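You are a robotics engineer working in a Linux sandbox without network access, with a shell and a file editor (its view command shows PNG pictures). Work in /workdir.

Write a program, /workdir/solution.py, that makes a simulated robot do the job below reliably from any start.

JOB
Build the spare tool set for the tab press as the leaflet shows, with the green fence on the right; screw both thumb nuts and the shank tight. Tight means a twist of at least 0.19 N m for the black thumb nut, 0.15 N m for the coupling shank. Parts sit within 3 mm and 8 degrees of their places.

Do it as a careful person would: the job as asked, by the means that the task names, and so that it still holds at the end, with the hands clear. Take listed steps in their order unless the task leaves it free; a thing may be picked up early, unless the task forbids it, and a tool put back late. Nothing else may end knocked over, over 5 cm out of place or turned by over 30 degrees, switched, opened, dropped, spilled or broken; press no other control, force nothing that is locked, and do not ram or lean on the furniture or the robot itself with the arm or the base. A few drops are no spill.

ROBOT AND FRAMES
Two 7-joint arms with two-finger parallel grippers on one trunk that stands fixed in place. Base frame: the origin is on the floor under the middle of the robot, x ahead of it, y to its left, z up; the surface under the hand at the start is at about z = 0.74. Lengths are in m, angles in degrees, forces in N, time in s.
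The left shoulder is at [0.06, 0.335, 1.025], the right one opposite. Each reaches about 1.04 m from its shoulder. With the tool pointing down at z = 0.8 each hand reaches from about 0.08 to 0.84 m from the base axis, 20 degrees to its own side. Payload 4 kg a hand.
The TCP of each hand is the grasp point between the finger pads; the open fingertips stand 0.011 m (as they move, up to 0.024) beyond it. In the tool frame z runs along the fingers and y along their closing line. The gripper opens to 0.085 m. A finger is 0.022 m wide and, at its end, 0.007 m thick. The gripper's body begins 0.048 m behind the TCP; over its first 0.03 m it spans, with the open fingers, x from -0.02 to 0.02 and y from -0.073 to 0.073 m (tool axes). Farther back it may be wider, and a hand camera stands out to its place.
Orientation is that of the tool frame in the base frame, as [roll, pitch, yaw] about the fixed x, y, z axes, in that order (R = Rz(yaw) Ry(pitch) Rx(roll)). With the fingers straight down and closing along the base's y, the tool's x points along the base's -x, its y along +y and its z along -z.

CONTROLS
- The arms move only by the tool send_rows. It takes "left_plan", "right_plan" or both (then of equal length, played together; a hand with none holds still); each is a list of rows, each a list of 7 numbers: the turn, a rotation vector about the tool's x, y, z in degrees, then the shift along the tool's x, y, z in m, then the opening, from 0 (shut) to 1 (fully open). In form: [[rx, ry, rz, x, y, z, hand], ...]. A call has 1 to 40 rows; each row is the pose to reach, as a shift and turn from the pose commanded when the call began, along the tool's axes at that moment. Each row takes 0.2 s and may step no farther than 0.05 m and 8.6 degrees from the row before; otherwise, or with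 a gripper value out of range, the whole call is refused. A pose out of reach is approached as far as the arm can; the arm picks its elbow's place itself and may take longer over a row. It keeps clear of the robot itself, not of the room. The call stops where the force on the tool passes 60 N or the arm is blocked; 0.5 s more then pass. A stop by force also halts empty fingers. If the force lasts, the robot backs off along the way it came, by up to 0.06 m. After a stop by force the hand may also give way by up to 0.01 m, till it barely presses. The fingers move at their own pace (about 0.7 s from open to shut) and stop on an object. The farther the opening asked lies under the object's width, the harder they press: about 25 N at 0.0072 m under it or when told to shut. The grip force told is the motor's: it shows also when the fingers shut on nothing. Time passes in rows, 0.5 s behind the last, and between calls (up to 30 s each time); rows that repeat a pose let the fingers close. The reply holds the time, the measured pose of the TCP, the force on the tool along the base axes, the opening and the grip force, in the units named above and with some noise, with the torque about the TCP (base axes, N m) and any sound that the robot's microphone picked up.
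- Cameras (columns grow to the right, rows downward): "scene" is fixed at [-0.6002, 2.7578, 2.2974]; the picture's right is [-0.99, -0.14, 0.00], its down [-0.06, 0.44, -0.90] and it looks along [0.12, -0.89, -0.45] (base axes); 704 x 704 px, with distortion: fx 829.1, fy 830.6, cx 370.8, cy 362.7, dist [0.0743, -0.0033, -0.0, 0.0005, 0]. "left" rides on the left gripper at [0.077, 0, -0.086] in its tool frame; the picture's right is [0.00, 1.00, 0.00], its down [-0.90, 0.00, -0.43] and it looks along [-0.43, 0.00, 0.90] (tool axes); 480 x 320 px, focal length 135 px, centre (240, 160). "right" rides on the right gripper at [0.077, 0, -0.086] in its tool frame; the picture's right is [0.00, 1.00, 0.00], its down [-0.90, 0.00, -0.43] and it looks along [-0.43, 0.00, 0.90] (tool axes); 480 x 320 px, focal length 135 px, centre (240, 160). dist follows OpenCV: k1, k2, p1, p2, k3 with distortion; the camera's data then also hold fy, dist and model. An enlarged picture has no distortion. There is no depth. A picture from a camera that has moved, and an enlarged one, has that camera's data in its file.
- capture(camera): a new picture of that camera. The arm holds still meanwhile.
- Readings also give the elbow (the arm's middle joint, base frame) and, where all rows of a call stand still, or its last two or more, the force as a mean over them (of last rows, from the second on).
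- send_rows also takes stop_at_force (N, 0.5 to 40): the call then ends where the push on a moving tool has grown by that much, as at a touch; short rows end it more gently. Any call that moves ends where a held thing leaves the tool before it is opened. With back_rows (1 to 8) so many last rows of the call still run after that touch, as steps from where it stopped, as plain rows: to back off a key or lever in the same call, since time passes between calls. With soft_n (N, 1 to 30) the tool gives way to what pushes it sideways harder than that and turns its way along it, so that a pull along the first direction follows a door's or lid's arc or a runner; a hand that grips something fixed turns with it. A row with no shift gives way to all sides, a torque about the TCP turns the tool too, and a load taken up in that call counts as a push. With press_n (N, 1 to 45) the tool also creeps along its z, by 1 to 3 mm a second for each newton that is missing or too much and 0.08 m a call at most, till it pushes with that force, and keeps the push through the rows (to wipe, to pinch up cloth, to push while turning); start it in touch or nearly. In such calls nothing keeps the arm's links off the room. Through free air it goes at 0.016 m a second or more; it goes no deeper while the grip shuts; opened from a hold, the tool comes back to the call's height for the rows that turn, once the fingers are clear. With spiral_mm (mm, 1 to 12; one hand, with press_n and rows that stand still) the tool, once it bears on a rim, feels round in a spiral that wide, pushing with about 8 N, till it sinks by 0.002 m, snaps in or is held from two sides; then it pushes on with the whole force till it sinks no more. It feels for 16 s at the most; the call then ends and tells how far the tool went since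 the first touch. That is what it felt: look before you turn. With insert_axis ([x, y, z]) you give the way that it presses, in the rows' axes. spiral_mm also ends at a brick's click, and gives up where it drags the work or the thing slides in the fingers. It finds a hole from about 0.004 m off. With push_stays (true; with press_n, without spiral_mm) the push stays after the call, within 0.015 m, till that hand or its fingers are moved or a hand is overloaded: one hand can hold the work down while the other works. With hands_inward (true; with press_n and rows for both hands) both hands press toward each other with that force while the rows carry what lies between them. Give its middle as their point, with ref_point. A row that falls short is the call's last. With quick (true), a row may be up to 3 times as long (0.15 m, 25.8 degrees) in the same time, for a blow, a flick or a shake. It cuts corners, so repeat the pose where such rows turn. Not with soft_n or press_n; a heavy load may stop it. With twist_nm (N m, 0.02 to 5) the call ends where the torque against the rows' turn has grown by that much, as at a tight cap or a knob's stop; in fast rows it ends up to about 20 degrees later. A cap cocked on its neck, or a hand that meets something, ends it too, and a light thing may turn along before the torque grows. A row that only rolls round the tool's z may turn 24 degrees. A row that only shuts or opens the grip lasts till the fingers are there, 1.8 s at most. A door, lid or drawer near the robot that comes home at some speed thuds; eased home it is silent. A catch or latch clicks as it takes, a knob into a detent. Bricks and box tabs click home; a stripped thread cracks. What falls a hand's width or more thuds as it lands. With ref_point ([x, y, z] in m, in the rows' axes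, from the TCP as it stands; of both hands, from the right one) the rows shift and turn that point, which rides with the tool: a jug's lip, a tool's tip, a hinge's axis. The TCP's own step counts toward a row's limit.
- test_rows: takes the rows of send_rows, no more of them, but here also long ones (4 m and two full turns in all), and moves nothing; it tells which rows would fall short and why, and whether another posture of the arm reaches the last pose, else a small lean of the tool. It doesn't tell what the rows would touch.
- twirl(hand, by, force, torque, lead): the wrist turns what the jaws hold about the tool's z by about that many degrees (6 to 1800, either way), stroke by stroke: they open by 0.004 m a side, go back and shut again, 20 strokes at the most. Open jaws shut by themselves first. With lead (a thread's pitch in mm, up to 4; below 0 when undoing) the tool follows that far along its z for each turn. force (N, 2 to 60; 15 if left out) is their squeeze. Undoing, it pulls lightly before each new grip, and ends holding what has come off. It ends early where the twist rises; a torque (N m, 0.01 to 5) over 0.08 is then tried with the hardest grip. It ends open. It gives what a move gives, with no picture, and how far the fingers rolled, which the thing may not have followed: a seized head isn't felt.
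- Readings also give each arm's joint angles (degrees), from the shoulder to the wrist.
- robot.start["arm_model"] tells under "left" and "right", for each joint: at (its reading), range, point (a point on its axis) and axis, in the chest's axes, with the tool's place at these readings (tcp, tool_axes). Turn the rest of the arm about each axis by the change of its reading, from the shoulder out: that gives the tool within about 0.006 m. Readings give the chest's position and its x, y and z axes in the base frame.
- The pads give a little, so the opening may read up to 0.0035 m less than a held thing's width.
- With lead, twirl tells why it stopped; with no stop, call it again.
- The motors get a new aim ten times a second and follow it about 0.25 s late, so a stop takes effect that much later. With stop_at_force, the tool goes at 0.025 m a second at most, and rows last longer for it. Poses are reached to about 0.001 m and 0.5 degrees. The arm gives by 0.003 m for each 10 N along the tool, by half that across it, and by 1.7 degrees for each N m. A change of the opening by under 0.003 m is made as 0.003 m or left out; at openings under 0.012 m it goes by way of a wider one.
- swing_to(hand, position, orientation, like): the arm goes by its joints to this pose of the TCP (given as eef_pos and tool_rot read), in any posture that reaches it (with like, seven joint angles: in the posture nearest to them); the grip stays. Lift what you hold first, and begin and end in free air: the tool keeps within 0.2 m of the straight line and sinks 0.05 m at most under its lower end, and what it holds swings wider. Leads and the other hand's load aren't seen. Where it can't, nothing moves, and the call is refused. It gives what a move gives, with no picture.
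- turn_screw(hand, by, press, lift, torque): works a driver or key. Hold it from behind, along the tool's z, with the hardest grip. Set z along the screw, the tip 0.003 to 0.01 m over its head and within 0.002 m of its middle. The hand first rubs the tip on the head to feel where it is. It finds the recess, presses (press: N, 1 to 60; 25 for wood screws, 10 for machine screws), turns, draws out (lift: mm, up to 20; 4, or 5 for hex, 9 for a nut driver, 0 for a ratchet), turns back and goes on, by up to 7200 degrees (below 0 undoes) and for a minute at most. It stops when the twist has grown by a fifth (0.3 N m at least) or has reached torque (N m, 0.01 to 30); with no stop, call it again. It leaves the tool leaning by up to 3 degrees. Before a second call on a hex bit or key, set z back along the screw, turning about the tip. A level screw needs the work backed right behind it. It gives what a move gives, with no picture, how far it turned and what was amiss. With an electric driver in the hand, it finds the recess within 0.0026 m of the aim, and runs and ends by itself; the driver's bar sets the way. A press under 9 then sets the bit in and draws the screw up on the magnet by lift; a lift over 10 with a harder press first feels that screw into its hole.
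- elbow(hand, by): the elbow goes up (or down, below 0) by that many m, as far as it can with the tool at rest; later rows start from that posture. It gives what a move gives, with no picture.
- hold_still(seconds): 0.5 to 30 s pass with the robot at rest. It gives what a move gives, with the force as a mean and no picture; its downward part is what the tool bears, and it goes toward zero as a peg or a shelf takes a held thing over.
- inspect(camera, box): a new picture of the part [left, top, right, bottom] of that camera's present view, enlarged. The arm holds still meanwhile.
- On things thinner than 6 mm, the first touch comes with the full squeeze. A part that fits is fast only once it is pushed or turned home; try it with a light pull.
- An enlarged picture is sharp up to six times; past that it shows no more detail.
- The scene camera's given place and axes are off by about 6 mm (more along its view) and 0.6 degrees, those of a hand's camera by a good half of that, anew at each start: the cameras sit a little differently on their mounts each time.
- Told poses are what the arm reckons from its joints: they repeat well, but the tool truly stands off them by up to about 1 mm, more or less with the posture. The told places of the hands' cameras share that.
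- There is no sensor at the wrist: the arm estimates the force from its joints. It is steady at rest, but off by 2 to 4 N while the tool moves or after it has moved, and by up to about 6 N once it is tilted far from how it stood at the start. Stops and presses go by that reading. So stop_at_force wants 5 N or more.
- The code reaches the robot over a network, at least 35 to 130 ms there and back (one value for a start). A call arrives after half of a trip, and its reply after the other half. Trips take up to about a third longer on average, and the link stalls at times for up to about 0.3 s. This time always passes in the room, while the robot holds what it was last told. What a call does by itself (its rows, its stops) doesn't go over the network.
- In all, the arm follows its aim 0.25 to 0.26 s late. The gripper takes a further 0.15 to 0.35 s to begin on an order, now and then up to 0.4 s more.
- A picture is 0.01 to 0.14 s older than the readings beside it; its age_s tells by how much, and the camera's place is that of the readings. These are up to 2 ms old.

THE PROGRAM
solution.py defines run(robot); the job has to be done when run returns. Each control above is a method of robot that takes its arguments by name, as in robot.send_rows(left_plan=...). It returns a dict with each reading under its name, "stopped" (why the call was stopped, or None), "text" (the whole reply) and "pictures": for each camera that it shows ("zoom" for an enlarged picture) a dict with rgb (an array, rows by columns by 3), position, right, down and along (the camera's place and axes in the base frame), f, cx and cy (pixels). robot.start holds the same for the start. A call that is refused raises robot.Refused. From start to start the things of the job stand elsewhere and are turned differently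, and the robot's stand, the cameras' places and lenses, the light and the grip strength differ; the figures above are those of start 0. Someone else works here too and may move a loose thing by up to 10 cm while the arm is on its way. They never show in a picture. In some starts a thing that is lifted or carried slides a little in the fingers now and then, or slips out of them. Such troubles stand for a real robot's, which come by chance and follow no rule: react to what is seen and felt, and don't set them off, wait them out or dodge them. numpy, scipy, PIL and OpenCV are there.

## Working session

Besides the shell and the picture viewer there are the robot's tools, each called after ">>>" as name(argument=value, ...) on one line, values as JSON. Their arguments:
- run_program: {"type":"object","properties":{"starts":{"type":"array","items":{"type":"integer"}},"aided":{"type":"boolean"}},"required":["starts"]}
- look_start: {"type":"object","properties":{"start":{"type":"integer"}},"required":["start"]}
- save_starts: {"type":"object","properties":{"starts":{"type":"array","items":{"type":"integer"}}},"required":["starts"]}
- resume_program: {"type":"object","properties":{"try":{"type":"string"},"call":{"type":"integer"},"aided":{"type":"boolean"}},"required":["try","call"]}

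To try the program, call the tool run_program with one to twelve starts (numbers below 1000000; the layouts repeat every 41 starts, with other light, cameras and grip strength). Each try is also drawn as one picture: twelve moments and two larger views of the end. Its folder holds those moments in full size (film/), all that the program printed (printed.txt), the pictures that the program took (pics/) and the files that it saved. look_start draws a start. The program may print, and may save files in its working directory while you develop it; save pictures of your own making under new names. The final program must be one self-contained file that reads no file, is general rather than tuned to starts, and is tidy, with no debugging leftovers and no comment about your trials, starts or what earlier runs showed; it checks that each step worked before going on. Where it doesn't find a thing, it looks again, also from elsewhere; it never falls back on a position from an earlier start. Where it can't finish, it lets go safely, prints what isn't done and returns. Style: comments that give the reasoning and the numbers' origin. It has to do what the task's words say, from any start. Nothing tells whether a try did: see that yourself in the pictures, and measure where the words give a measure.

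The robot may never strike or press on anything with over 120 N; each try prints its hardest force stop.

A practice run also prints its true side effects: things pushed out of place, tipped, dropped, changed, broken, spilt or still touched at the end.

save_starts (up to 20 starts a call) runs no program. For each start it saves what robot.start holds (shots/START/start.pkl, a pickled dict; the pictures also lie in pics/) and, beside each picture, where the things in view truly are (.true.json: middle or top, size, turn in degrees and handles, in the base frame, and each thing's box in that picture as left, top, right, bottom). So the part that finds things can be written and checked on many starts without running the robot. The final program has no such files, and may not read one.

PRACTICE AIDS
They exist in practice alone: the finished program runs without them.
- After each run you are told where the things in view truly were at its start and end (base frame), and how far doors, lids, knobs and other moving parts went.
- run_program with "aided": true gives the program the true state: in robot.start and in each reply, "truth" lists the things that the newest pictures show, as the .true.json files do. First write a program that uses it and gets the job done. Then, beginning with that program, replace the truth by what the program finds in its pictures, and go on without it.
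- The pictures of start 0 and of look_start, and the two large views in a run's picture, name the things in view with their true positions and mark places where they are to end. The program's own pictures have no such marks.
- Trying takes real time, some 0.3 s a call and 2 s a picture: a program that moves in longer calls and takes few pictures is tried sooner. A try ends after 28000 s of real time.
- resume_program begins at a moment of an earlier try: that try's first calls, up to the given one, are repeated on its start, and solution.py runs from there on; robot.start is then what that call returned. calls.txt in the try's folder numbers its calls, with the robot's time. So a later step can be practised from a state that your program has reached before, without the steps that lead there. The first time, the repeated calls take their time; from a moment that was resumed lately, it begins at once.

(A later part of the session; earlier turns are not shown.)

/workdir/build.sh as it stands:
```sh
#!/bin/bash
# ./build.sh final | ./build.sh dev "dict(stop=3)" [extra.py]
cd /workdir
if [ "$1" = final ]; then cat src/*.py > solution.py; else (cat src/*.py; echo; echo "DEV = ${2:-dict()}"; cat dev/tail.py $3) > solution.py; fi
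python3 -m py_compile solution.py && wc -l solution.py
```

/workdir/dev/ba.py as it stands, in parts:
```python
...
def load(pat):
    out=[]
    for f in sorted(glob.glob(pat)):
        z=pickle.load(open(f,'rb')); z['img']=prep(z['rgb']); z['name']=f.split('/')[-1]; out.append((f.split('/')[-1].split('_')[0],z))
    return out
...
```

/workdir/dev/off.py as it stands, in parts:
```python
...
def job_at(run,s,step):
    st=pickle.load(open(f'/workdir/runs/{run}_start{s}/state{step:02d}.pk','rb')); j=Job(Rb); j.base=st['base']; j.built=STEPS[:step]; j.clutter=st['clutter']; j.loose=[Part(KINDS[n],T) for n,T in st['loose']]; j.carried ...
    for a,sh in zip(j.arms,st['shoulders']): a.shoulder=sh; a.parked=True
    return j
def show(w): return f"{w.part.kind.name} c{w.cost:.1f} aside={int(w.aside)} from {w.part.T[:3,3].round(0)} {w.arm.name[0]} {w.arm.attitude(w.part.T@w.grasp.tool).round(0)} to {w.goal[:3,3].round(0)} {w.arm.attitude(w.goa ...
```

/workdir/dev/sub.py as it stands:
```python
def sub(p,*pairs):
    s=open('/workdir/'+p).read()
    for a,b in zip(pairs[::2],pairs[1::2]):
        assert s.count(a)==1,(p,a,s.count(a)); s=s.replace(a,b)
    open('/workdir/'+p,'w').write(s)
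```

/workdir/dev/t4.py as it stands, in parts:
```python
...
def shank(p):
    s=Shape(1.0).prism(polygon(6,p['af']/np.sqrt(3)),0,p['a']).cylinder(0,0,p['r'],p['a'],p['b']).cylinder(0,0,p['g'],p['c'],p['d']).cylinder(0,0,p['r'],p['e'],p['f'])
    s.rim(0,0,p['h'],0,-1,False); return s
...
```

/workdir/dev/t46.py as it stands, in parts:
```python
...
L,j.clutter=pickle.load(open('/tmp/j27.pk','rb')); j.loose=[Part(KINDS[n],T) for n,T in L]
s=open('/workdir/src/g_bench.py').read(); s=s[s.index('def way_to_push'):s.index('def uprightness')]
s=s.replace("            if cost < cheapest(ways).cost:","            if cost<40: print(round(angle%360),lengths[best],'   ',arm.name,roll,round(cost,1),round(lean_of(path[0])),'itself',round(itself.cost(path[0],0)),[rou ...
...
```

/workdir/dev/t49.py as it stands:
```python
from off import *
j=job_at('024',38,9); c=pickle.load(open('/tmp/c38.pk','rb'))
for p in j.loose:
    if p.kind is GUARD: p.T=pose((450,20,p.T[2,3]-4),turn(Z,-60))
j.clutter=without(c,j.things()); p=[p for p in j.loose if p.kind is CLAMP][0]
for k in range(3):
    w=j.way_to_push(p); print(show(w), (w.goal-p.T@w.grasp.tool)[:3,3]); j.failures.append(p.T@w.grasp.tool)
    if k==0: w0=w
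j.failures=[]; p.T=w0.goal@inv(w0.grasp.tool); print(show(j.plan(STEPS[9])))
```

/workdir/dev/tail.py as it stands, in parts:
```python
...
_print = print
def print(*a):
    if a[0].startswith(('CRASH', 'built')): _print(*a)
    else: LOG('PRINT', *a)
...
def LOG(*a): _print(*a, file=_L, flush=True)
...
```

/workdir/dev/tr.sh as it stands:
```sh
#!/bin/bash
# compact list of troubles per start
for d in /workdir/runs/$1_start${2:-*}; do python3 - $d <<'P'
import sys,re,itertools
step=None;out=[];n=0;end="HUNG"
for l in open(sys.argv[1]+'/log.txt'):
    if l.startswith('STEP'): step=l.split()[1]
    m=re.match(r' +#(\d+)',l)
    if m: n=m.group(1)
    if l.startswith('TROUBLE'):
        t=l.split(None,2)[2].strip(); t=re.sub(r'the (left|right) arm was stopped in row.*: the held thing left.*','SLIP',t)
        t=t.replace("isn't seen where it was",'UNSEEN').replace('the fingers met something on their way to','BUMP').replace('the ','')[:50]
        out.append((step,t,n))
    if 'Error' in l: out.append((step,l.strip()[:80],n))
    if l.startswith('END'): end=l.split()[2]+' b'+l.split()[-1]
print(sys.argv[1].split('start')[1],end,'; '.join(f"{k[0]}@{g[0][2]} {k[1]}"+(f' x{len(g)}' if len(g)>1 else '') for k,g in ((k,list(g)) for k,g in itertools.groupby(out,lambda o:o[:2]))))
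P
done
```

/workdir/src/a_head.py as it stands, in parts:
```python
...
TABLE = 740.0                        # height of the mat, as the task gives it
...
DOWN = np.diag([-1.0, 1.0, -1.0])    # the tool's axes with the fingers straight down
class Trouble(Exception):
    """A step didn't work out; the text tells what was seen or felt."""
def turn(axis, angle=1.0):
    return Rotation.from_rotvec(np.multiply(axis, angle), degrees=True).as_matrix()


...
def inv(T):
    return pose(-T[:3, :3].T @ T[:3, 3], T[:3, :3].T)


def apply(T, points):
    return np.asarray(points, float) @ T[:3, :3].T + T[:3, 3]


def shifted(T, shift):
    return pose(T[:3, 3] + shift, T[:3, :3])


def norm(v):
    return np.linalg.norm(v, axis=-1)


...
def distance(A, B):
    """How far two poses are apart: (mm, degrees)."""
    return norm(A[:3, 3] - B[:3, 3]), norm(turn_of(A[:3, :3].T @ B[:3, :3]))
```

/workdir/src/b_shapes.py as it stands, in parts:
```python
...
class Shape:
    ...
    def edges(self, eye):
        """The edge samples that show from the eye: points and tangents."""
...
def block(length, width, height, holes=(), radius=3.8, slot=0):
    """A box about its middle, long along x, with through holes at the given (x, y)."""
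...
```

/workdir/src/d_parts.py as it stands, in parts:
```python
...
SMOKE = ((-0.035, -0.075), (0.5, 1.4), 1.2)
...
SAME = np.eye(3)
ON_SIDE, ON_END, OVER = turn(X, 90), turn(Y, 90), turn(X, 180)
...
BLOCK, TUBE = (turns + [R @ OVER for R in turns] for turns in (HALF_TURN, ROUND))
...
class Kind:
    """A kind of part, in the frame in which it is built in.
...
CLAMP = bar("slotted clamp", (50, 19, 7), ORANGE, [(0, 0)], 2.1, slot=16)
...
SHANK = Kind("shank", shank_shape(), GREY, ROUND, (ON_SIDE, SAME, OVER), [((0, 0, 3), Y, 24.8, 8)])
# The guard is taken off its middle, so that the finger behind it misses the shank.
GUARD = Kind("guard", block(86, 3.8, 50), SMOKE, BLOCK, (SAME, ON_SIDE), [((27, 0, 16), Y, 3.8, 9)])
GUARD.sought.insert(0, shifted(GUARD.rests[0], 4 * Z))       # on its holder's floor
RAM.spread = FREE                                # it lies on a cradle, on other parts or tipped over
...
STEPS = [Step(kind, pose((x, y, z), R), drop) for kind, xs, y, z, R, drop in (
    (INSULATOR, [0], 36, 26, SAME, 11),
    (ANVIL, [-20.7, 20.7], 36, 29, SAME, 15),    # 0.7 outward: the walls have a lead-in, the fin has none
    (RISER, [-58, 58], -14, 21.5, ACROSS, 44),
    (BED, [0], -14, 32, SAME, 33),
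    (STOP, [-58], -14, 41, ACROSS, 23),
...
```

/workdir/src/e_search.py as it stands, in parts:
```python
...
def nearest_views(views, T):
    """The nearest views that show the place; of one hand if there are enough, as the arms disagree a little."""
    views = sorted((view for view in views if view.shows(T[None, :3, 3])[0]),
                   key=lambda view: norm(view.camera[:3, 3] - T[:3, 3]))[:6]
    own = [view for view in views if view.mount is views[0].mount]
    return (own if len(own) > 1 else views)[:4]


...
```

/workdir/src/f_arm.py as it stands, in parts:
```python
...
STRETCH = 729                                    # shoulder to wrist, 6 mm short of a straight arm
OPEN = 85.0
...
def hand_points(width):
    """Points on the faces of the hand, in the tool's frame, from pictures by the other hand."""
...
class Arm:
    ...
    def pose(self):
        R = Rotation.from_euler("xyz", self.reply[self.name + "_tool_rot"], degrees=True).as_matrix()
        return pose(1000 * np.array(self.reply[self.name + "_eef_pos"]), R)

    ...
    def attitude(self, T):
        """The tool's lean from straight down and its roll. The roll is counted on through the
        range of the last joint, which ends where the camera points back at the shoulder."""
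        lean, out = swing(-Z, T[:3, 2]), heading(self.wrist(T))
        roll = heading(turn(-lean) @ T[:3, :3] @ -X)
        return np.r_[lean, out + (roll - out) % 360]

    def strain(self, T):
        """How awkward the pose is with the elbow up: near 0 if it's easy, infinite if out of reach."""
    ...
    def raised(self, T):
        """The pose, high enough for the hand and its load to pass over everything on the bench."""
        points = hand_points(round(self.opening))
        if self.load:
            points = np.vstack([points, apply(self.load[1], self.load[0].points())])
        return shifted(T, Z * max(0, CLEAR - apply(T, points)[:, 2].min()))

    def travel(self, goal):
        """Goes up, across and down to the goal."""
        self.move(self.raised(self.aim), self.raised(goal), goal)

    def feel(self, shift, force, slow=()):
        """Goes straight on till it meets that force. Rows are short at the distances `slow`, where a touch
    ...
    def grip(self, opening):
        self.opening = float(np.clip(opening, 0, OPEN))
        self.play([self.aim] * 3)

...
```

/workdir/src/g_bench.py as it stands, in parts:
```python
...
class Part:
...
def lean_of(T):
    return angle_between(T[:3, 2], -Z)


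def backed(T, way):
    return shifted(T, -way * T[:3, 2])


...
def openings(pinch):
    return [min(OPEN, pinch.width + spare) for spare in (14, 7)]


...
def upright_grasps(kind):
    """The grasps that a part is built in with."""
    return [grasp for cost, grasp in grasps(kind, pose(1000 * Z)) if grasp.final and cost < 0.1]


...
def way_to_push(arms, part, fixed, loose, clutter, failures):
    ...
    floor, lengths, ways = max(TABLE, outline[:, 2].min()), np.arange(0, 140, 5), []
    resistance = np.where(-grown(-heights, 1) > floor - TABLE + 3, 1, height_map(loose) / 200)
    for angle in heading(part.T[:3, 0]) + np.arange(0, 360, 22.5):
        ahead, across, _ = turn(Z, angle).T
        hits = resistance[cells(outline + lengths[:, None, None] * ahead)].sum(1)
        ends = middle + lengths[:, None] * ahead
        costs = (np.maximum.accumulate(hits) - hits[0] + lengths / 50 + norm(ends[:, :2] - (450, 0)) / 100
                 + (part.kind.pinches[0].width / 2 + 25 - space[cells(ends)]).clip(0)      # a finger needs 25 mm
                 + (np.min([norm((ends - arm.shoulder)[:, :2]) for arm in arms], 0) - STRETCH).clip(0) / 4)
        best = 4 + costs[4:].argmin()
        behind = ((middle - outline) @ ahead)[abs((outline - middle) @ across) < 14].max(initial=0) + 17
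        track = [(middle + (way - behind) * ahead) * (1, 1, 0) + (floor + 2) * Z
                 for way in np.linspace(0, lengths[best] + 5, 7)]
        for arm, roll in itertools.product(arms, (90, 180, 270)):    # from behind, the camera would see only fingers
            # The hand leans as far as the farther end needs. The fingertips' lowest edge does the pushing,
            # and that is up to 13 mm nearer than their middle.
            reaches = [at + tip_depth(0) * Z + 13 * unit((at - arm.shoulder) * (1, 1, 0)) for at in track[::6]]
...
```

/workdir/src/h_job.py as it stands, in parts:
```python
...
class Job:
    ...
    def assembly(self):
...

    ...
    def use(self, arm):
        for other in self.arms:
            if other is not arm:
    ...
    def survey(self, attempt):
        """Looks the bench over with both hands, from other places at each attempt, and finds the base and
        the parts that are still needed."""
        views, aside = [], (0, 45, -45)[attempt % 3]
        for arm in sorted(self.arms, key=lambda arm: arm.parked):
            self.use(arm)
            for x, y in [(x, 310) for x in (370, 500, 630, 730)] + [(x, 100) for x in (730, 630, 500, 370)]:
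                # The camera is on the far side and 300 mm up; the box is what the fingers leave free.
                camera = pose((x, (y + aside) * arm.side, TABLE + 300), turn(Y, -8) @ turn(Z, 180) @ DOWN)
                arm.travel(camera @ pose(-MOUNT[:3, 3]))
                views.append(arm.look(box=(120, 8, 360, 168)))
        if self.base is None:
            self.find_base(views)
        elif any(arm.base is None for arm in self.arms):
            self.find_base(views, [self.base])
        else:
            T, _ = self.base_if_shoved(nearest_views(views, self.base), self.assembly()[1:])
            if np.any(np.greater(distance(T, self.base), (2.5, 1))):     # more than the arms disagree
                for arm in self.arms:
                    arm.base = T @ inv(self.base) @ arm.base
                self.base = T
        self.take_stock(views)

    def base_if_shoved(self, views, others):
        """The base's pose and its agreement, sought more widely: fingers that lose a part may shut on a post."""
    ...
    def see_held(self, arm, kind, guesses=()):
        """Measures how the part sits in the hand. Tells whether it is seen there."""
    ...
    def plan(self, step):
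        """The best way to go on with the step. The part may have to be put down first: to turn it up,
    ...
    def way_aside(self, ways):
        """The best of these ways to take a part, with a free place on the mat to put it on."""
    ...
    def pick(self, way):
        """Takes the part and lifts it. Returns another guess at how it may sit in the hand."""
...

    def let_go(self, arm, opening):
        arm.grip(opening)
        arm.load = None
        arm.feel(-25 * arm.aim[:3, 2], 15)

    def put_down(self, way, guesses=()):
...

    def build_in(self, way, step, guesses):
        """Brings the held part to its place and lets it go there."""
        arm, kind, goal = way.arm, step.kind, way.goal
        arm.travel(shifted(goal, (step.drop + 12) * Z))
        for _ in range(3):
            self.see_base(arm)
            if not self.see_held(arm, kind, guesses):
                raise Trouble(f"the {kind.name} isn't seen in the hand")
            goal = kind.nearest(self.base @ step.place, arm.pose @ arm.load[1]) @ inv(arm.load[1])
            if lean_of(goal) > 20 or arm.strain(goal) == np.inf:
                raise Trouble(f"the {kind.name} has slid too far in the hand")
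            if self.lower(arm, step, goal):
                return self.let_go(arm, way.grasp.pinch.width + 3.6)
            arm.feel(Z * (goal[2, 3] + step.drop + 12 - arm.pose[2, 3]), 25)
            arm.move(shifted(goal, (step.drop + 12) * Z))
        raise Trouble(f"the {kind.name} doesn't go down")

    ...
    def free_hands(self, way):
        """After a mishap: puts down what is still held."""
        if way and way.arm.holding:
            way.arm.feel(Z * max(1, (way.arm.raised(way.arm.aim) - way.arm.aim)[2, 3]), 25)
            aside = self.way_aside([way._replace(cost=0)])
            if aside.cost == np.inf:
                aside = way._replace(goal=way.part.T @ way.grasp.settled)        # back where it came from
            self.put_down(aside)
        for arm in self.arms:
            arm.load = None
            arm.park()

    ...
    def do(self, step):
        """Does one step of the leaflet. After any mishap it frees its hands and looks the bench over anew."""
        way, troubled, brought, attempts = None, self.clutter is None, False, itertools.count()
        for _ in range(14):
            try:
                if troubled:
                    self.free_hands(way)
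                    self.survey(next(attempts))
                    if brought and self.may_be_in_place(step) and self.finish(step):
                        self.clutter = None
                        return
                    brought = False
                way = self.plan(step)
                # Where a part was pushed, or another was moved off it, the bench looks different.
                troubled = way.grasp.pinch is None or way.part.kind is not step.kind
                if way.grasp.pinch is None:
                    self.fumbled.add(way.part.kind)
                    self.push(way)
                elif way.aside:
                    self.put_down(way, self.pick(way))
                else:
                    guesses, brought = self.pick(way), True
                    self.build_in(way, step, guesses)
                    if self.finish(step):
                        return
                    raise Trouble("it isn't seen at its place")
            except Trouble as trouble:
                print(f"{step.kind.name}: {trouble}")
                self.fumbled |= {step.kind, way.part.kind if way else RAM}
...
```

```bash
cd /workdir; cat src/b_shapes.py; sed -n '1,/^FLAT/p;/^def calibrate/,$p' src/c_vision.py
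```

```text
# ---------------------------------------------------------------------------------------------
# Shapes: unions of convex solids that know their edges
# ---------------------------------------------------------------------------------------------

class Shape:
    """A rigid thing in its own frame.

    Its edges are kept as samples about `gap` mm apart. Each is a row: point, tangent and the
    normals of the two faces that meet there. An edge can show if either face looks at the camera.
    """

    def __init__(self, gap=1.5):
        self.gap = gap
        self.samples = np.zeros((0, 12))
        self.solids = []       # each a set of planes (normal, offset) with the solid behind them
        self.corners = []      # each solid's corner points
        self.rounds = []       # cylinders, whose outlines depend on where they are seen from
        self.holes = []

    def steps(self, length, least):
        n = max(least, round(length / self.gap))
        return (np.arange(n) + 0.5) / n

    def line(self, a, b, n1, n2):
        a, b = np.array(a, float), np.array(b, float)
        t = self.steps(norm(b - a), 7)
        rest = np.tile(np.r_[unit(b - a), n1, n2], (len(t), 1))
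        self.samples = np.vstack([self.samples, np.hstack([a + np.outer(t, b - a), rest])])

    def rim(self, x, y, r, z, up, outer, arc=(0, 360)):
        span = np.radians(arc[1] - arc[0])
        a = np.radians(arc[0]) + span * self.steps(span * r, round(span * 3))
        c, s, o = np.cos(a), np.sin(a), 0 * a
        face = np.c_[o, o, o + up]
        rows = np.c_[x + r * c, y + r * s, z + o, -s, c, o, face, np.c_[c, s, o] if outer else face]
        self.samples = np.vstack([self.samples, rows])
        return self

    def solid(self, outline, z0, z1):
        """Adds an upright prism's body, without edges. Returns its sides' normals."""
        side = np.roll(outline, -1, 0) - outline
        normals = unit(np.c_[side[:, 1], -side[:, 0], 0 * side[:, 0]])
        planes = np.c_[normals, (normals[:, :2] * outline).sum(1)]
        self.solids.append(np.vstack([planes, [0, 0, 1, z1], [0, 0, -1, -z0]]))
        self.corners.append(np.array([[*p, z] for z in (z0, z1) for p in outline]))
        return normals

    def prism(self, outline, z0, z1):
        normals = self.solid(np.array(outline, float), z0, z1)
        for i, a in enumerate(outline):
            b = outline[(i + 1) % len(outline)]
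            self.line([*a, z1], [*b, z1], normals[i], Z)
            self.line([*a, z0], [*b, z0], normals[i], -Z)
            self.line([*a, z0], [*a, z1], normals[i], normals[i - 1])
        return self

    def box(self, xs, ys, zs):
        return self.prism(rectangle(xs, ys), *zs)

    def cylinder(self, x, y, r, z0, z1, rims=(-1, 1)):
        for up in rims:
            self.rim(x, y, r, z1 if up > 0 else z0, up, outer=True)
        self.rounds.append((x, y, r, z0, z1))
        self.solid(polygon(12, r) + (x, y), z0, z1)
        return self

    def hole(self, x, y, r, z0, z1, half_length=0):
        """A through hole, or a slot along x."""
        for z, up in ((z0, -1), (z1, 1)):
            self.rim(x + half_length, y, r, z, up, False, (-90, 90))
            self.rim(x - half_length, y, r, z, up, False, (90, 270))
            for side in (y - r, y + r) if half_length else ():
                self.line([x - half_length, side, z], [x + half_length, side, z], up * Z, up * Z)
        self.holes.append((x, y, r, half_length))
        return self

    def points(self):
        return np.vstack(self.corners)

    def holds(self, points, grow=0.0):
        """Which points lie in the shape, grown by that much."""
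        return np.any([(points @ planes[:, :3].T < planes[:, 3] + grow).all(-1) for planes in self.solids], 0)

    def hides(self, points, eye, grow=-0.15):
        """Which points the shape, grown by that much, hides from the eye (all in its frame)."""
        hidden = np.zeros(len(points), bool)
        for planes in self.solids:
            height = points @ planes[:, :3].T - planes[:, 3] - grow
            rate = (eye - points) @ planes[:, :3].T + 1e-9
            t = -height / rate
            hidden |= np.where(rate < 0, t, 0).max(1) < np.where(rate > 0, t, 1).min(1).clip(max=1)
        return hidden

    def edges(self, eye):
        """The edge samples that show from the eye: points and tangents."""
        rows = [self.samples]
        for x, y, r, z0, z1 in self.rounds:
            towards = eye * (1, 1, 0) - (x, y, 0)
            z = z0 + (z1 - z0) * self.steps(z1 - z0, 2)
            for side in (1, -1) if norm(towards) > r else ():
                out = turn(Z, side * np.degrees(np.arccos(r / norm(towards)))) @ unit(towards)
                rest = np.tile(np.r_[Z, unit(eye - (x, y, z0)), Z], (len(z), 1))
                rows.append(np.hstack([out * r + (x, y, 0) + np.outer(z, Z), rest]))
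        rows = np.vstack(rows)
        sight = unit(eye - rows[:, :3])
        rows = rows[np.maximum((sight * rows[:, 6:9]).sum(1), (sight * rows[:, 9:]).sum(1)) > 0.05]
        rows = rows[~self.hides(rows[:, :3], eye)]
        return rows[:, :3], rows[:, 3:6]


def rectangle(xs, ys):
    (x0, x1), (y0, y1) = sorted(xs), sorted(ys)
    return np.array([(x0, y0), (x1, y0), (x1, y1), (x0, y1)], float)


def polygon(corners, radius):
    a = np.arange(corners) * 2 * np.pi / corners
    return radius * np.c_[np.cos(a), np.sin(a)]


def block(length, width, height, holes=(), radius=3.8, slot=0):
    """A box about its middle, long along x, with through holes at the given (x, y)."""
    shape = Shape(1.5 if length < 100 else 2.5)
    shape.box((-length / 2, length / 2), (-width / 2, width / 2), (-height / 2, height / 2))
    for x, y in holes:
        shape.hole(x, y, radius, -height / 2, height / 2, slot)
    return shape


def tube(radius, bore, height):
    return Shape().cylinder(0, 0, radius, -height / 2, height / 2).hole(0, 0, bore, -height / 2, height / 2)


def base_shape():
    """Origin on the mat under its middle; x to the right, y towards the posts (the leaflet's back)."""
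    shape = Shape(2.5).box((-85, 85), (-60, 60), (2, 15))
    for side in (1, -1):
        for x, y, r, top in ((64, 36, 4.95, 84), (58, 2, 2.95, 50), (58, -30, 2.95, 59.6)):   # post, dowel, stud
            shape.cylinder(side * x, y, r, 15, top - 1.5, rims=(-1,))
            shape.rim(side * x, y, r - 1, top, 1, outer=False)                     # the tip's chamfer
        shape.solid(rectangle((side * 39, side * 42.7), (19.8, 52.2)), 15, 26.4)   # the pocket's walls
        shape.solid(rectangle((-39, 39), (36 + side * 12.5, 36 + side * 16.2)), 15, 26.4)
    # The walls are chamfered inside, so only their outer edges are sharp.
    shape.samples = np.vstack([shape.samples, Shape(2.5).box((-42.7, 42.7), (19.8, 52.2), (15, 26.4)).samples])
    return shape


def insulator_shape():
    return Shape().box((-38.1, 38.1), (-11.5, 11.5), (-10, -5.9)).box((-1.85, 1.85), (-11.5, 11.5), (-5.9, 10))


def nut_shape():
    return Shape(1.2).cylinder(0, 0, 12.45, -3.5, 7).cylinder(0, 0, 8, -7, -3.5, rims=(-1,)).hole(0, 0, 3.3, -7, 7)


def ram_shape():
    """Origin in the middle of the plate, with the stud above, the punch below and the brackets at -y."""
    shape = block(155.7, 27.8, 13.6, ((64, 0), (-64, 0)), 5.65).cylinder(0, 0, 3.6, 6.8, 15.3, rims=(1,))
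    for side in (1, -1):
        shape.box((side * 2, side * 36.8), (-8.3, 0), (-20.8, -6.8))
        shape.box((side * 37.6, side * 47.4), (-24.5, -13.9), (-17.7, 7.2))
    return shape


def shank_shape():
    """Along z: the hexagon with the threaded hole, a collar, a groove and the head with its chamfer."""
    shape = Shape(1.2).prism(polygon(6, 12.55), -16, -6).rim(0, 0, 4.2, -16, -1, outer=False)
    shape.cylinder(0, 0, 12.55, -6, 0).cylinder(0, 0, 9, 2, 8).cylinder(0, 0, 12, 10, 15.2, rims=(-1,))
    return shape.rim(0, 0, 11.3, 15.9, 1, outer=False)



# ---------------------------------------------------------------------------------------------
# Vision: shapes are fitted to the edges in enlarged pictures of the hand cameras
# ---------------------------------------------------------------------------------------------

# A hand camera in its tool's frame, as the robot tells it; the axes are right, down and along.
MOUNT = pose((76.8, 0, -86.7), turn(Y, -25.47) @ turn(Z, 90))
SIZE = np.array([480, 320])


def tip_depth(width):
    """How far the fingertips stand beyond the TCP. They swing on 57 mm links, 11 mm out when open."""
    return 11 + np.sqrt(57.15 ** 2 - (width / 2 - 5.3) ** 2) - 43.4


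def finger_shape(width):
    """What the hand hides from its own camera, in the tool's frame."""
    shape, tip = Shape(), tip_depth(width)
    for side in (1, -1):
        for x, thick, z in ((11, 7.5, (tip - 20, tip)), (11, 13, (tip - 40, tip - 8)), (19, 34, (-70, tip - 38))):
            shape.solid(rectangle((-x, x), (side * width / 2, side * (width / 2 + thick))), *z)
    shape.solid(rectangle((-21, 21), (-75, 75)), -80, -42)
    return shape


class View:
    """One picture, with the pose of the tool whose camera took it."""

    def __init__(self, picture, tcp, width, mount):
        axes = np.array([picture["right"], picture["down"], picture["along"]]).T
        self.tool = pose(tcp, Rotation.from_matrix(axes).as_matrix() @ MOUNT[:3, :3].T)
        self.mount = mount               # shared with the arm, so calibration corrects older views too
        self.fingers = finger_shape(width)
        self.f = picture["f"]
        self.centre = np.array([picture["cx"], picture["cy"]]) - 0.5     # pixel middles are whole numbers
        self.image = cv2.GaussianBlur(picture["rgb"].astype(np.float32), (0, 0), 0.8)
        self.tints, self.edges = {}, {}

    @property
    def camera(self):
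        return self.tool @ self.mount

    def project(self, points):
        q = apply(inv(self.camera), points)
        return self.f * q[..., :2] / np.maximum(q[..., 2:], 1) + self.centre

    def scale(self, point):
        """Pixels per mm at that point."""
        return self.f / max(apply(inv(self.camera), point)[2], 1)

    def shows(self, points, others=()):
        """Which points lie in the picture, hidden neither by the hand nor by the other (shape, pose)s."""
        uv = self.project(points)
        seen = ((uv > 2) & (uv < SIZE - 3)).all(1)
        for shape, T, grow in [(self.fingers, self.tool, 1.0)] + [(*other, -0.1) for other in others]:
            back = inv(T)
            seen[seen] = ~shape.hides(apply(back, points[seen]), apply(back, self.camera[:3, 3]), grow)
        return seen

    def likeness(self, tint):
        """A picture of how much each pixel has that colour, from 0 to 1; NaN on the hand."""
        if tint not in self.tints:
            rgb = self.image + 3
            mat = rgb[(rgb[..., 1] > 1.25 * rgb[..., 0]) & (rgb[..., 2] > 1.1 * rgb[..., 1])]
            mat = np.median(mat, 0) if len(mat) > 10000 else (67, 100, 127)
            rgb = rgb / mat * (0.67, 1, 1.27)    # the mat's known blue tells the camera's cast and gain
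            chroma = (rgb[..., ::2] - rgb[..., 1:2]) / rgb.sum(-1, keepdims=True)
            # Sheen pales a colour towards grey, and grey steel takes on some of the mat's blue.
            ray, shares, brightest = tint
            share = np.clip(chroma @ ray / np.dot(ray, ray), *shares)
            off = norm(chroma - share[..., None] * ray) / (0.025 + 0.12 * share * norm(ray))
            off += (rgb.mean(-1) - brightest).clip(0) / 0.4
            hand = np.zeros(off.shape, np.uint8)
            for corners in self.fingers.corners:
                outline = self.project(apply(self.tool, corners)).clip(-1e4, 1e4).astype(np.int32)
                cv2.fillConvexPoly(hand, cv2.convexHull(outline), 1)
            self.tints[tint] = np.where(hand, np.nan, np.exp(-off ** 2)).astype(np.float32)
        return self.tints[tint]

    def edge_maps(self, blur):
        """For every 15th degree, a picture (with a blank border) of how much the colour changes that way."""
        if blur not in self.edges:
            slopes = [cv2.Sobel(self.image, -1, *order, ksize=1) for order in ((1, 0), (0, 1))]
            changes = [contrast(np.cos(a) * slopes[0] + np.sin(a) * slopes[1]) / (self.image.mean(-1) + 25)
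                       for a in np.radians(np.arange(0, 180, 15))]
            self.edges[blur] = np.array([cv2.GaussianBlur(np.pad(change.clip(0, 0.2), 1), (0, 0), max(blur, 0.25))
                                         for change in changes])
        return self.edges[blur]

    def outline(self, shape, T, others=()):
        """The shape's edge samples that show here: points, their pixels and the edges' normals there."""
        points, tangents = shape.edges(apply(inv(T), self.camera[:3, 3]))
        points, tangents = apply(T, points), tangents @ T[:3, :3].T
        seen = self.shows(points, others)
        points, tangents = points[seen], tangents[seen]
        uv = self.project(points)
        along = unit(self.project(points + 0.1 * tangents) - uv)
        return points, uv, along[:, ::-1] * (1, -1)

    def edges_near(self, uv, normals, reach):
        """Looks across each expected edge, `reach` pixels either way. Gives the offset of the most
        likely edge and its contrast as a share of the brightness there."""
        t = np.arange(-np.ceil(reach) - 1, np.ceil(reach) + 1.1, 0.5)
        line = uv[:, None] + normals[:, None] * t[:, None]
        along = (normals[:, ::-1] * (1, -1))[:, None]
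        profile = sum(sample(self.image, line + k * along) for k in (-1.5, 0, 1.5)) / 3
        slope = contrast(profile[:, 2:] - profile[:, :-2])
        before, here, after = slope[:, :-2], slope[:, 1:-1], slope[:, 2:]
        t, strength = t[2:-2], here / (profile[:, 2:-2].mean(2) + 25)
        merit = np.where((here >= before) & (here > after), np.sqrt(strength) * np.exp(-(t / reach) ** 2), 0)
        best = np.arange(len(uv)), merit.argmax(1)
        curve = np.minimum(before[best] - 2 * here[best] + after[best], -1e-6)
        between = np.clip(0.25 * (before[best] - after[best]) / curve, -0.25, 0.25)
        return t[best[1]] + between, strength[best] * (merit[best] > 0)

    def equations(self, shape, T, reach_mm, others=()):
        """For each edge sample: its point, how its pixel moves across the edge as the point moves,
        how far off the picture's edge is, and a weight that fades for weak or distant edges."""
        points, uv, normals = self.outline(shape, T, others)
        if not len(points):
            return points, points, np.zeros(0), np.zeros(0)
        reach = max(2.0, reach_mm * self.scale(T[:3, 3]))
        offset, strength = self.edges_near(uv, normals, reach)
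        weight = np.clip(strength / 0.12, 0, 1) * np.clip(1 - (offset / reach) ** 2, 0, 1) ** 2
        return points, self.slopes(points, uv, normals), offset, weight

    def equations_to(self, points, pixels, weight):
        """The same for points that should fall on the given pixels."""
        normals = np.tile(np.eye(2), (len(points), 1))
        points, pixels = np.repeat(points, 2, 0), np.repeat(pixels, 2, 0)
        uv = self.project(points)
        return points, self.slopes(points, uv, normals), ((pixels - uv) * normals).sum(1), np.full(len(uv), weight)

    def slopes(self, points, uv, normals):
        return np.stack([((self.project(points + 0.01 * e) - uv) * normals).sum(1) / 0.01 for e in (X, Y, Z)], 1)


def sample(image, uv, outside=None):
    uv = uv.astype(np.float32)
    border = cv2.BORDER_REPLICATE if outside is None else cv2.BORDER_CONSTANT
    return cv2.remap(image, uv[..., 0], uv[..., 1], cv2.INTER_LINEAR, borderMode=border, borderValue=outside)


def contrast(change):
    """The size of a change of colour. Hue counts more than brightness, which shadows change too."""
    grey = change.mean(-1, keepdims=True)
    return norm(1.5 * (change - grey) + grey)


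def motion_slopes(points, slopes, frame):
    """Turns slopes by a point's motion into slopes by the shift and turn of a frame, in its axes."""
    R = frame[:3, :3]
    return np.hstack([slopes @ R, np.radians(np.cross(points - frame[:3, 3], slopes)) @ R])


def nudged(T, step, frame):
    """T after the shift and turn `step` of a frame that it is fixed to."""
    return frame @ pose(step[:3], turn(step[3:])) @ inv(frame) @ T


# Errors of neighbouring edge samples aren't independent, so each counts as if it were 1.5 px off.
EDGE_NOISE = 1.5
FLAT = (20, 20, 0.01, 0.01, 0.01, 20)        # how unsure a pose is: along x, y, z and about them
def calibrate(shape, T, views, others):
    """Finds the true mount of the one camera that took the views, and the pose of the shape, which
    lies level. The views have to differ in place, turn and lean. Returns that pose and the agreement."""
    mount, corners = views[0].mount, shape.points()[::4]
    # Each picture is first matched by itself; the first rounds go by where that puts the shape's corners.
    alone = [fit(shape, aligned(shape, T, [view], others, rises=range(-16, 17, 4)), [view], (3, 3, 3, 1, 1, 1),
                 (3, 2, 1.5, 1), others) for view in views]
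    marks = [(view.project(apply(at, corners)), share ** 4) for view, (at, share) in zip(views, alone)]
    # The task gives about 3 mm, more along the view, and 0.35 degrees for the mounts.
    prior = np.diag(1 / np.square([20, 20, 2, 0.01, 0.01, 20] + [3, 3, 5] + [0.5] * 3))
    total = np.zeros(12)
    for reach in (0, 0, 0, 3, 2, 1.5, 1, 1, 0.7, 0.7):
        frame = pose(T[:3, 3])
        H, b = prior.copy(), -prior @ total
        for view, mark in zip(views, marks):
            points, slopes, offset, weight = (view.equations(shape, T, reach, others) if reach else
                                              view.equations_to(apply(T, corners), *mark))
            J = np.hstack([motion_slopes(points, slopes, frame), -motion_slopes(points, slopes, view.camera)])
            H += J.T @ (J * weight[:, None]) / EDGE_NOISE ** 2
            b += J.T @ (weight * offset) / EDGE_NOISE ** 2
        step = np.linalg.solve(H, b)
        total += step
        T = nudged(T, step[:6], frame)
        mount[:] = mount @ pose(step[6:9], turn(step[9:]))
    return T, agreement(shape, T, views, others)
```

```bash
cd /workdir; python3 - <<'EOF'
import sys; sys.path.insert(0,'dev')
from sub import sub
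sub('src/h_job.py',
"""            T, _ = self.base_if_shoved(nearest_views(views, self.base), self.assembly()[1:])
            if np.any(np.greater(distance(T, self.base), (2.5, 1))):     # more than the arms disagree
""",
"""            T, share = self.base_if_shoved(nearest_views(views, self.base), self.assembly()[1:])
            if share > 0.5 and np.any(np.greater(distance(T, self.base), (2.5, 1))):     # more than the arms disagree
""")
EOF
for r in 018 021 022; do dev/tr.sh $r | grep "16@" | cut -c1-260; done; grep -h "truth smoked guard" runs/0*/log.txt | sort | uniq -c | sort -k7 | awk '{print $7,$11}' | sort | uniq -c; cat dev/x_fresh.py
```

```text
10 5331s b17 0@70 insulator UNSEEN; 1@129 anvil UNSEEN; 2@186 anvil UNSEEN; 3@247 riser bar UNSEEN; 4@308 riser bar UNSEEN x3; 7@668 side fence UNSEEN x3; 15@1052 it isn't seen at its place; 16@1110 no guard is found; 16@1151 guard UNSEEN; 16@1187 no way is fo
42 HUNG 16@538 guard UNSEEN
47 HUNG 0@87 insulator UNSEEN; 16@568 left arm fell short of its goal x2; 16@629 no guard is found; 16@684 guard UNSEEN; 16@734 no guard is found x3
52 HUNG 8@224 slotted clamp UNSEEN; 12@408 SLIP; 15@542 shank UNSEEN; 15@621 BUMP shank; 15@676 right arm fell short of its goal; 16@814 guard doesn't go down
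54 5417s b16 16@554 guard doesn't go down; 16@618 guard UNSEEN x4; 16@836 BUMP guard; 16@887 guard UNSEEN x10; 16@1362 guard can't be built in
22 3198s b17 0@68 insulator UNSEEN; 1@125 anvil UNSEEN; 2@191 BUMP ram plate; 2@318 SLIP; 16@771 SLIP
      5 765] 0
      1 769] 0
def experiment(j, robot):
    for a in j.arms: a.reply = robot.start; a.restart(); a.parked = False; a.opening = a.width
    j.clutter = None; step = STEPS[len(j.built)]; j.carried.add(step.kind); j.fumbled.add(step.kind); _n[0] = DEV['n']
    j.do(step); j.built.append(step)
```

```bash
cd /workdir; grep -h "^plan.*=== 16\|TROUBLE\|truth smoked\|^   guard" runs/022_start22/log.txt | tail -8 | cut -c1-170; for s in 47 52 42 54; do echo "-- $s"; grep -h "^   guard\|truth smoked" runs/021_start$s/log.txt | uniq | tail -4; ls runs/021_start$s/survey*.pk | tail -2; done; echo; grep -h "^   guard" runs/018_start10/log.txt | tail -5
```

```text
   guard [709. 238. 769.] yaw 90 up 0 m 0.69
TROUBLE play the right arm was stopped in row 4 (right hand): the held thing left the tool; the commanded pose is now the measured one
   guard [709. 238. 769.] yaw 90 up 0 m 0.68
plan [1s] === 16 guard c1.8 aside=0 from [709. 238. 769.] l [-0.  0.  0. 90.] w4 skew 0 to [558.  83. 850.] [ 0.  0. -0. 92.]
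TROUBLE play the left arm was stopped in row 4 (left hand): the held thing left the tool; the commanded pose is now the measured one
   guard [709. 267. 769.] yaw 89 up 0 m 0.72
   truth smoked guard [710, 266, 769] yaw -91.0 tilt 0
plan [1s] === 16 guard c0.5 aside=0 from [709. 267. 769.] l [-0. -0.  0. 89.] w4 skew 0 to [558.  83. 850.] [ 0.  0. -0. 92.]
-- 47
   guard [ 522. -293.  776.] yaw 90 up 16 m 0.19
   truth smoked guard [450, -1, 765] yaw -90.0 tilt 0
   guard [882. 431. 758.] yaw 176 up 68 m 0.19
   truth smoked guard [450, -1, 765] yaw -90.0 tilt 0
runs/021_start47/survey0787.pk
runs/021_start47/survey0837.pk
-- 52
   guard [742. 306. 769.] yaw 76 up 0 m 0.80
   guard [742. 306. 769.] yaw 76 up 0 m 0.74
   guard [829. 443. 742.] yaw 4 up 90 m 0.16
   truth smoked guard [449, -20, 765] yaw 120.0 tilt 0
runs/021_start52/survey0678.pk
runs/021_start52/survey0823.pk
-- 42
   guard [777. 150. 769.] yaw 93 up 0 m 0.61
   guard [777. 151. 769.] yaw 93 up 0 m 0.57
   guard [ 751. -423.  752.] yaw 89 up 81 m 0.25
   truth smoked guard [450, 0, 765] yaw 90.0 tilt 0
runs/021_start42/survey0182.pk
runs/021_start42/survey0541.pk
-- 54
   guard [ 812. -431.  789.] yaw 70 up 35 m 0.19
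   truth smoked guard [426, -17, 765] yaw -60.0 tilt 0
   guard [630. 471. 775.] yaw -0 up 15 m 0.16
   truth smoked guard [426, -17, 765] yaw -60.0 tilt 0
runs/021_start54/survey1256.pk
runs/021_start54/survey1310.pk

   guard [798. 347. 769.] yaw 1 up 0 m 0.29
   guard [800. 347. 769.] yaw 1 up 0 m 0.27
   guard [773. 212. 777.] yaw 97 up 4 m 0.38
   guard [ 750. -374.  755.] yaw 90 up 80 m 0.29
   guard [777. 213. 769.] yaw 102 up 0 m 0.34
```

```bash
cd /workdir; cp -r src src_old7; cd dev; export OMP_NUM_THREADS=1; python3 - <<'EOF'
from sub import sub
sub('src/d_parts.py',
"""# The guard is taken off its middle, so that the finger behind it misses the shank.
GUARD = Kind("guard", block(86, 3.8, 50), SMOKE, BLOCK, (SAME, ON_SIDE), [((27, 0, 16), Y, 3.8, 9)])
""",
"""# The guard is taken off its middle, so that the finger behind it misses the shank; if it lies flat, by its edges.
GUARD = Kind("guard", block(86, 3.8, 50), SMOKE, BLOCK, (SAME, ON_SIDE),
             [((27, 0, 16), Y, 3.8, 9), ((27, 0, 0), Z, 50, 2)])
""")
sub('src/h_job.py',
"""    def build_in(self, way, step, guesses):
""",
"""    def hand_over(self, way):
        \"\"\"Passes the guard, held by its edges, to the other hand, which takes its upper edge by the faces.
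        The hands lean towards each other by 45 degrees. Returns the way in which it is then held.\"\"\"
        giver, taker = sorted(self.arms, key=lambda arm: arm is not way.arm)
        giver.travel(pose((500, 0, TABLE + 200), turn(X, -45 * giver.side) @ turn(Z, 180) @ DOWN))
        self.see_held(giver, GUARD)
        holds = [(giver.pose @ giver.load[1] @ pose(R=R) @ grasp.tool, grasp)
                 for R in GUARD.alike for grasp in upright_grasps(GUARD)]
        # At the free end, the two hands' fingers and links pass each other.
        tool, grasp = min(holds, key=lambda h: taker.strain(h[0]) + lean_of(h[0]) - abs(h[0] - giver.pose)[0, 3])
        taker.opening = 30
        taker.travel(backed(tool, 60))
        if taker.feel(60 * tool[:3, 2], 10) > 57:
            taker.grip(0)
        if not (taker.holding and taker.width < 8):
            self.let_go(taker, 30)
            raise Trouble("the other hand didn't get it")
        taker.load = GUARD.shape, inv(grasp.tool)
        return way._replace(arm=taker, grasp=grasp, opening=openings(grasp.pinch)[0])

    def build_in(self, way, step, guesses):
""",
"""                elif way.aside:
                    self.put_down(way, self.pick(way))
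""",
"""                elif way.grasp.pinch is GUARD.pinches[1]:
                    self.pick(way)
                    giver, way = way.arm, self.hand_over(way)
                    self.let_go(giver, 64, 100)
                    self.free_hands(way)
                elif way.aside:
                    self.put_down(way, self.pick(way))
""",
"""    def let_go(self, arm, opening):
        arm.grip(opening)
        arm.load = None
        arm.feel(-25 * arm.aim[:3, 2], 15)
""",
"""    def let_go(self, arm, opening, back=25):
        arm.grip(opening)
        arm.load = None
        arm.feel(-back * arm.aim[:3, 2], 15)
""",
"""        \"\"\"After a mishap: puts down what is still held.\"\"\"
        if way and way.arm.holding:
""",
"""        \"\"\"Puts down what is still held.\"\"\"
        if way and way.arm.holding:
            self.use(way.arm)
""")
EOF
cat > t50.py <<'EOF'
from off import *
j=job_at('024',38,9); j.built=STEPS[:16]; j.loose=[]; j.clutter=j.clutter*0
for xy,yaw in (((450,200),20),((700,200),70),((600,-200),130),((780,200),100),((800,100),10)):
    p=Part(GUARD,pose((*xy,0),turn(Z,yaw))@GUARD.rests[1]); j.loose=[p]; t=time.time()
    try: w=j.plan(STEPS[16]); print(show(w),w.grasp.pinch and w.grasp.pinch.width,(p.T@w.grasp.tool)[:3,3],round(time.time()-t,1))
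    except Trouble as e: print(e); continue
    if w.grasp.pinch is None: continue
    giver,taker=sorted(j.arms,key=lambda a:a is not w.arm)
    G=pose((500,0,TABLE+200),turn(X,-45*giver.side)@turn(Z,180)@DOWN); P=G@inv(w.grasp.settled)
    holds=[(P@pose(R=R)@g.tool,g) for R in GUARD.alike for g in upright_grasps(GUARD)]
    tool,g=min(holds,key=lambda h:taker.strain(h[0])+lean_of(h[0])-abs(h[0]-G)[0,3])
    a,b=apply(G,hand_points(50)),apply(tool,hand_points(30)); c=apply(G,hand_points(64))
    from scipy.spatial import cKDTree
    print('   strains',round(giver.strain(G),1),round(giver.strain(backed(G,100)),1),round(taker.strain(tool),1),round(taker.strain(backed(tool,60)),1),tool[:3,3],taker.attitude(tool),'gap',cKDTree(a).query(b)[0].min().round(),cKDTree(c).query(b)[0].min().round())
    w2=j.way_aside([w._replace(arm=taker,grasp=g,opening=17.8,cost=0)]); print('   ',show(w2))
EOF
python3 t50.py
```

```text
guard c32.2 aside=1 from [450. 200. 742.] l [ -0.   0.   0. 200.] to [464.  23. 762.] [ -0.   0.   0. 240.] 50 [475.37 209.23 762.45] 0.3
   strains 1.0 0.8 1.1 0.8 [446.   -36.91 947.85] [ 45.  -0.   0. 180.] gap 24.0 24.0
    guard c3.0 aside=1 from [450. 200. 742.] r [ 85.  31.  -0. 200.] to [436. -23. 797.] [  0.  -0.   0. 240.]
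guard c32.2 aside=1 from [700. 200. 742.] l [ -0.  -0.   0. 250.] to [464.  23. 762.] [ -0.   0.   0. 240.] 50 [709.23 225.37 762.45] 0.2
   strains 1.0 0.8 1.1 0.8 [446.   -36.91 947.85] [ 45.  -0.   0. 180.] gap 24.0 24.0
    guard c3.0 aside=1 from [700. 200. 742.] r [ 31.  85.  -0. 250.] to [436. -23. 797.] [  0.  -0.   0. 240.]
guard c32.2 aside=1 from [ 600. -200.  742.] r [  0.  -0.   0. 130.] to [436. -23. 762.] [ -0.   0.   0. 240.] 50 [ 582.64 -179.32  762.45] 0.2
   strains 1.0 0.8 0.8 0.7 [554.    36.91 947.85] [-45.   0.   0. 180.] gap 24.0 24.0
    guard c3.0 aside=1 from [ 600. -200.  742.] l [-58.  69.   0. 130.] to [464.  23. 797.] [  0.  -0.   0. 240.]
guard c7.6 aside=1 from [780. 200. 742.] l [-0. -5.  0. 77.] to [787. 241. 767.] [-0. -5.  0. 77.] None [792.33 264.92 767.11] 1.0
guard c12.1 aside=1 from [800. 100. 742.] l [ -5. -20.   0. 123.] to [783.  84. 769.] [ -5. -20.   0. 123.] None [858.73 132.35 769.42] 0.9
```

```bash
cd /workdir/dev; export OMP_NUM_THREADS=1; python3 - <<'EOF'
from sub import sub
sub('src/g_bench.py',
"""(np.min([norm((ends - arm.shoulder)[:, :2]) for arm in arms], 0) - STRETCH).clip(0) / 4)""",
"""(np.min([norm((ends - arm.shoulder)[:, :2]) for arm in arms], 0) - STRETCH + 40).clip(0) / 8)""")
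sub('src/h_job.py',
"""        way, troubled, brought, attempts = None, self.clutter is None, False, itertools.count()
        for _ in range(14):
            try:
""",
"""        way, troubled, brought, attempts, planned = None, self.clutter is None, False, itertools.count(), 0
        for count in range(14):
            if count > planned + 5:              # it has looked from all its places, and has found no way
                break
            try:
""",
"""                way = self.plan(step)
""",
"""                way, planned = self.plan(step), count
""")
EOF
cat > x_guard.py <<'EOF'

class _Done(Exception): pass
def _guard_run(robot):
    tr = robot.start['truth']; j = _job[0] = Job(robot)
    far = [t for t in tr if t['name'] == 'slotted clamp' and t['centre'][0] > 0.87]
    def stop(self, way, step, guesses):
        arm = way.arm
        if not far and not _drops:
            _drops[0] = 1; rng = np.random.default_rng(int(abs(self.base[0, 3] * 100)))
            f = rng.uniform(0.25, 0.8); xy = way.part.T[:2, 3] * (1 - f) + f * self.base[:2, 3]
            arm.travel(arm.raised(pose((*xy, 800), turn(X, 6) @ arm.aim[:3, :3]))); arm.grip(OPEN); arm.load = None; LOG('DROP at', xy.round())
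            raise Trouble('injected drop')
        arm.travel(shifted(way.goal, 40 * Z)); self.see_held(arm, step.kind, guesses); raise _Done
    Job.build_in = stop
    if far:
        STEPS[:] = [s for s in STEPS if s.kind in (CLAMP, GUARD)]
        ts, wt = Job.take_stock, Job.ways_to_take
        def take_stock(self, views):
            ts(self, views); self.loose = [p for p in self.loose if p.kind is not CLAMP or p.T[1, 3] > -60]
        Job.take_stock = take_stock
        Job.ways_to_take = lambda self, part: [] if part.kind is CLAMP and part.T[0, 3] > 865 else wt(self, part)
    else:
        STEPS[:] = STEPS[-1:]
    try: j.do(STEPS[0])
    except _Done: LOG('EXPERIMENT OK'); _print('OK')
    except Trouble as e: _print('failed', e)
_run = _guard_run
EOF
python3 t50.py | grep "^guard"; python3 t49.py; cd ..; ./build.sh dev "dict(limit=1080)" dev/x_guard.py; awk 'length>120' src/*.py; python3 - <<'EOF'
import json,glob
for f in glob.glob('/workdir/runs/024_start38/truth0064.pk'):
    import pickle; print([(t['name'],t['centre']) for t in pickle.load(open(f,'rb'))['truth'] if 'clamp' in t['name']])
EOF
```

```text
guard c32.2 aside=1 from [450. 200. 742.] l [ -0.   0.   0. 200.] to [464.  23. 762.] [ -0.   0.   0. 240.] 50 [475.37 209.23 762.45] 0.3
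guard c32.2 aside=1 from [700. 200. 742.] l [ -0.  -0.   0. 250.] to [464.  23. 762.] [ -0.   0.   0. 240.] 50 [709.23 225.37 762.45] 0.2
guard c32.2 aside=1 from [ 600. -200.  742.] r [  0.  -0.   0. 130.] to [436. -23. 762.] [ -0.   0.   0. 240.] 50 [ 582.64 -179.32  762.45] 0.2
guard c8.8 aside=1 from [780. 200. 742.] l [ -1. -10.   0. 123.] to [764. 180. 768.] [ -1. -10.   0. 123.] None [822.98 217.88 768.37] 0.9
guard c12.8 aside=1 from [800. 100. 742.] l [ -6. -21.   0. 100.] to [750.  84. 769.] [ -6. -21.   0. 100.] None [858.17 103.53 768.87] 0.9
slotted clamp c24.4 aside=1 from [880. 275. 744.] l [ -1. -25.   0. 122.] to [835. 241. 769.] [ -1. -25.   0. 122.] [-67.57 -42.83   0.  ]
slotted clamp c25.1 aside=1 from [880. 275. 744.] l [ -1. -25.   0.  32.] to [836. 247. 770.] [ -1. -25.   0.  32.] [-67.57 -42.83   0.  ]
slotted clamp c29.8 aside=1 from [880. 275. 744.] l [ -1. -24.   0. 145.] to [880. 273. 770.] [ -1. -24.   0. 145.] [-20.14 -28.62   0.  ]
slotted clamp c5.0 aside=1 from [812. 232. 744.] l [-13.  -8.   0. 302.] to [357.  20. 768.] [  0.  15.  -0. 180.]
1992 solution.py
[('slotted clamp', [0.577, -0.149, 0.743]), ('slotted clamp', [0.879, 0.274, 0.743])]
```

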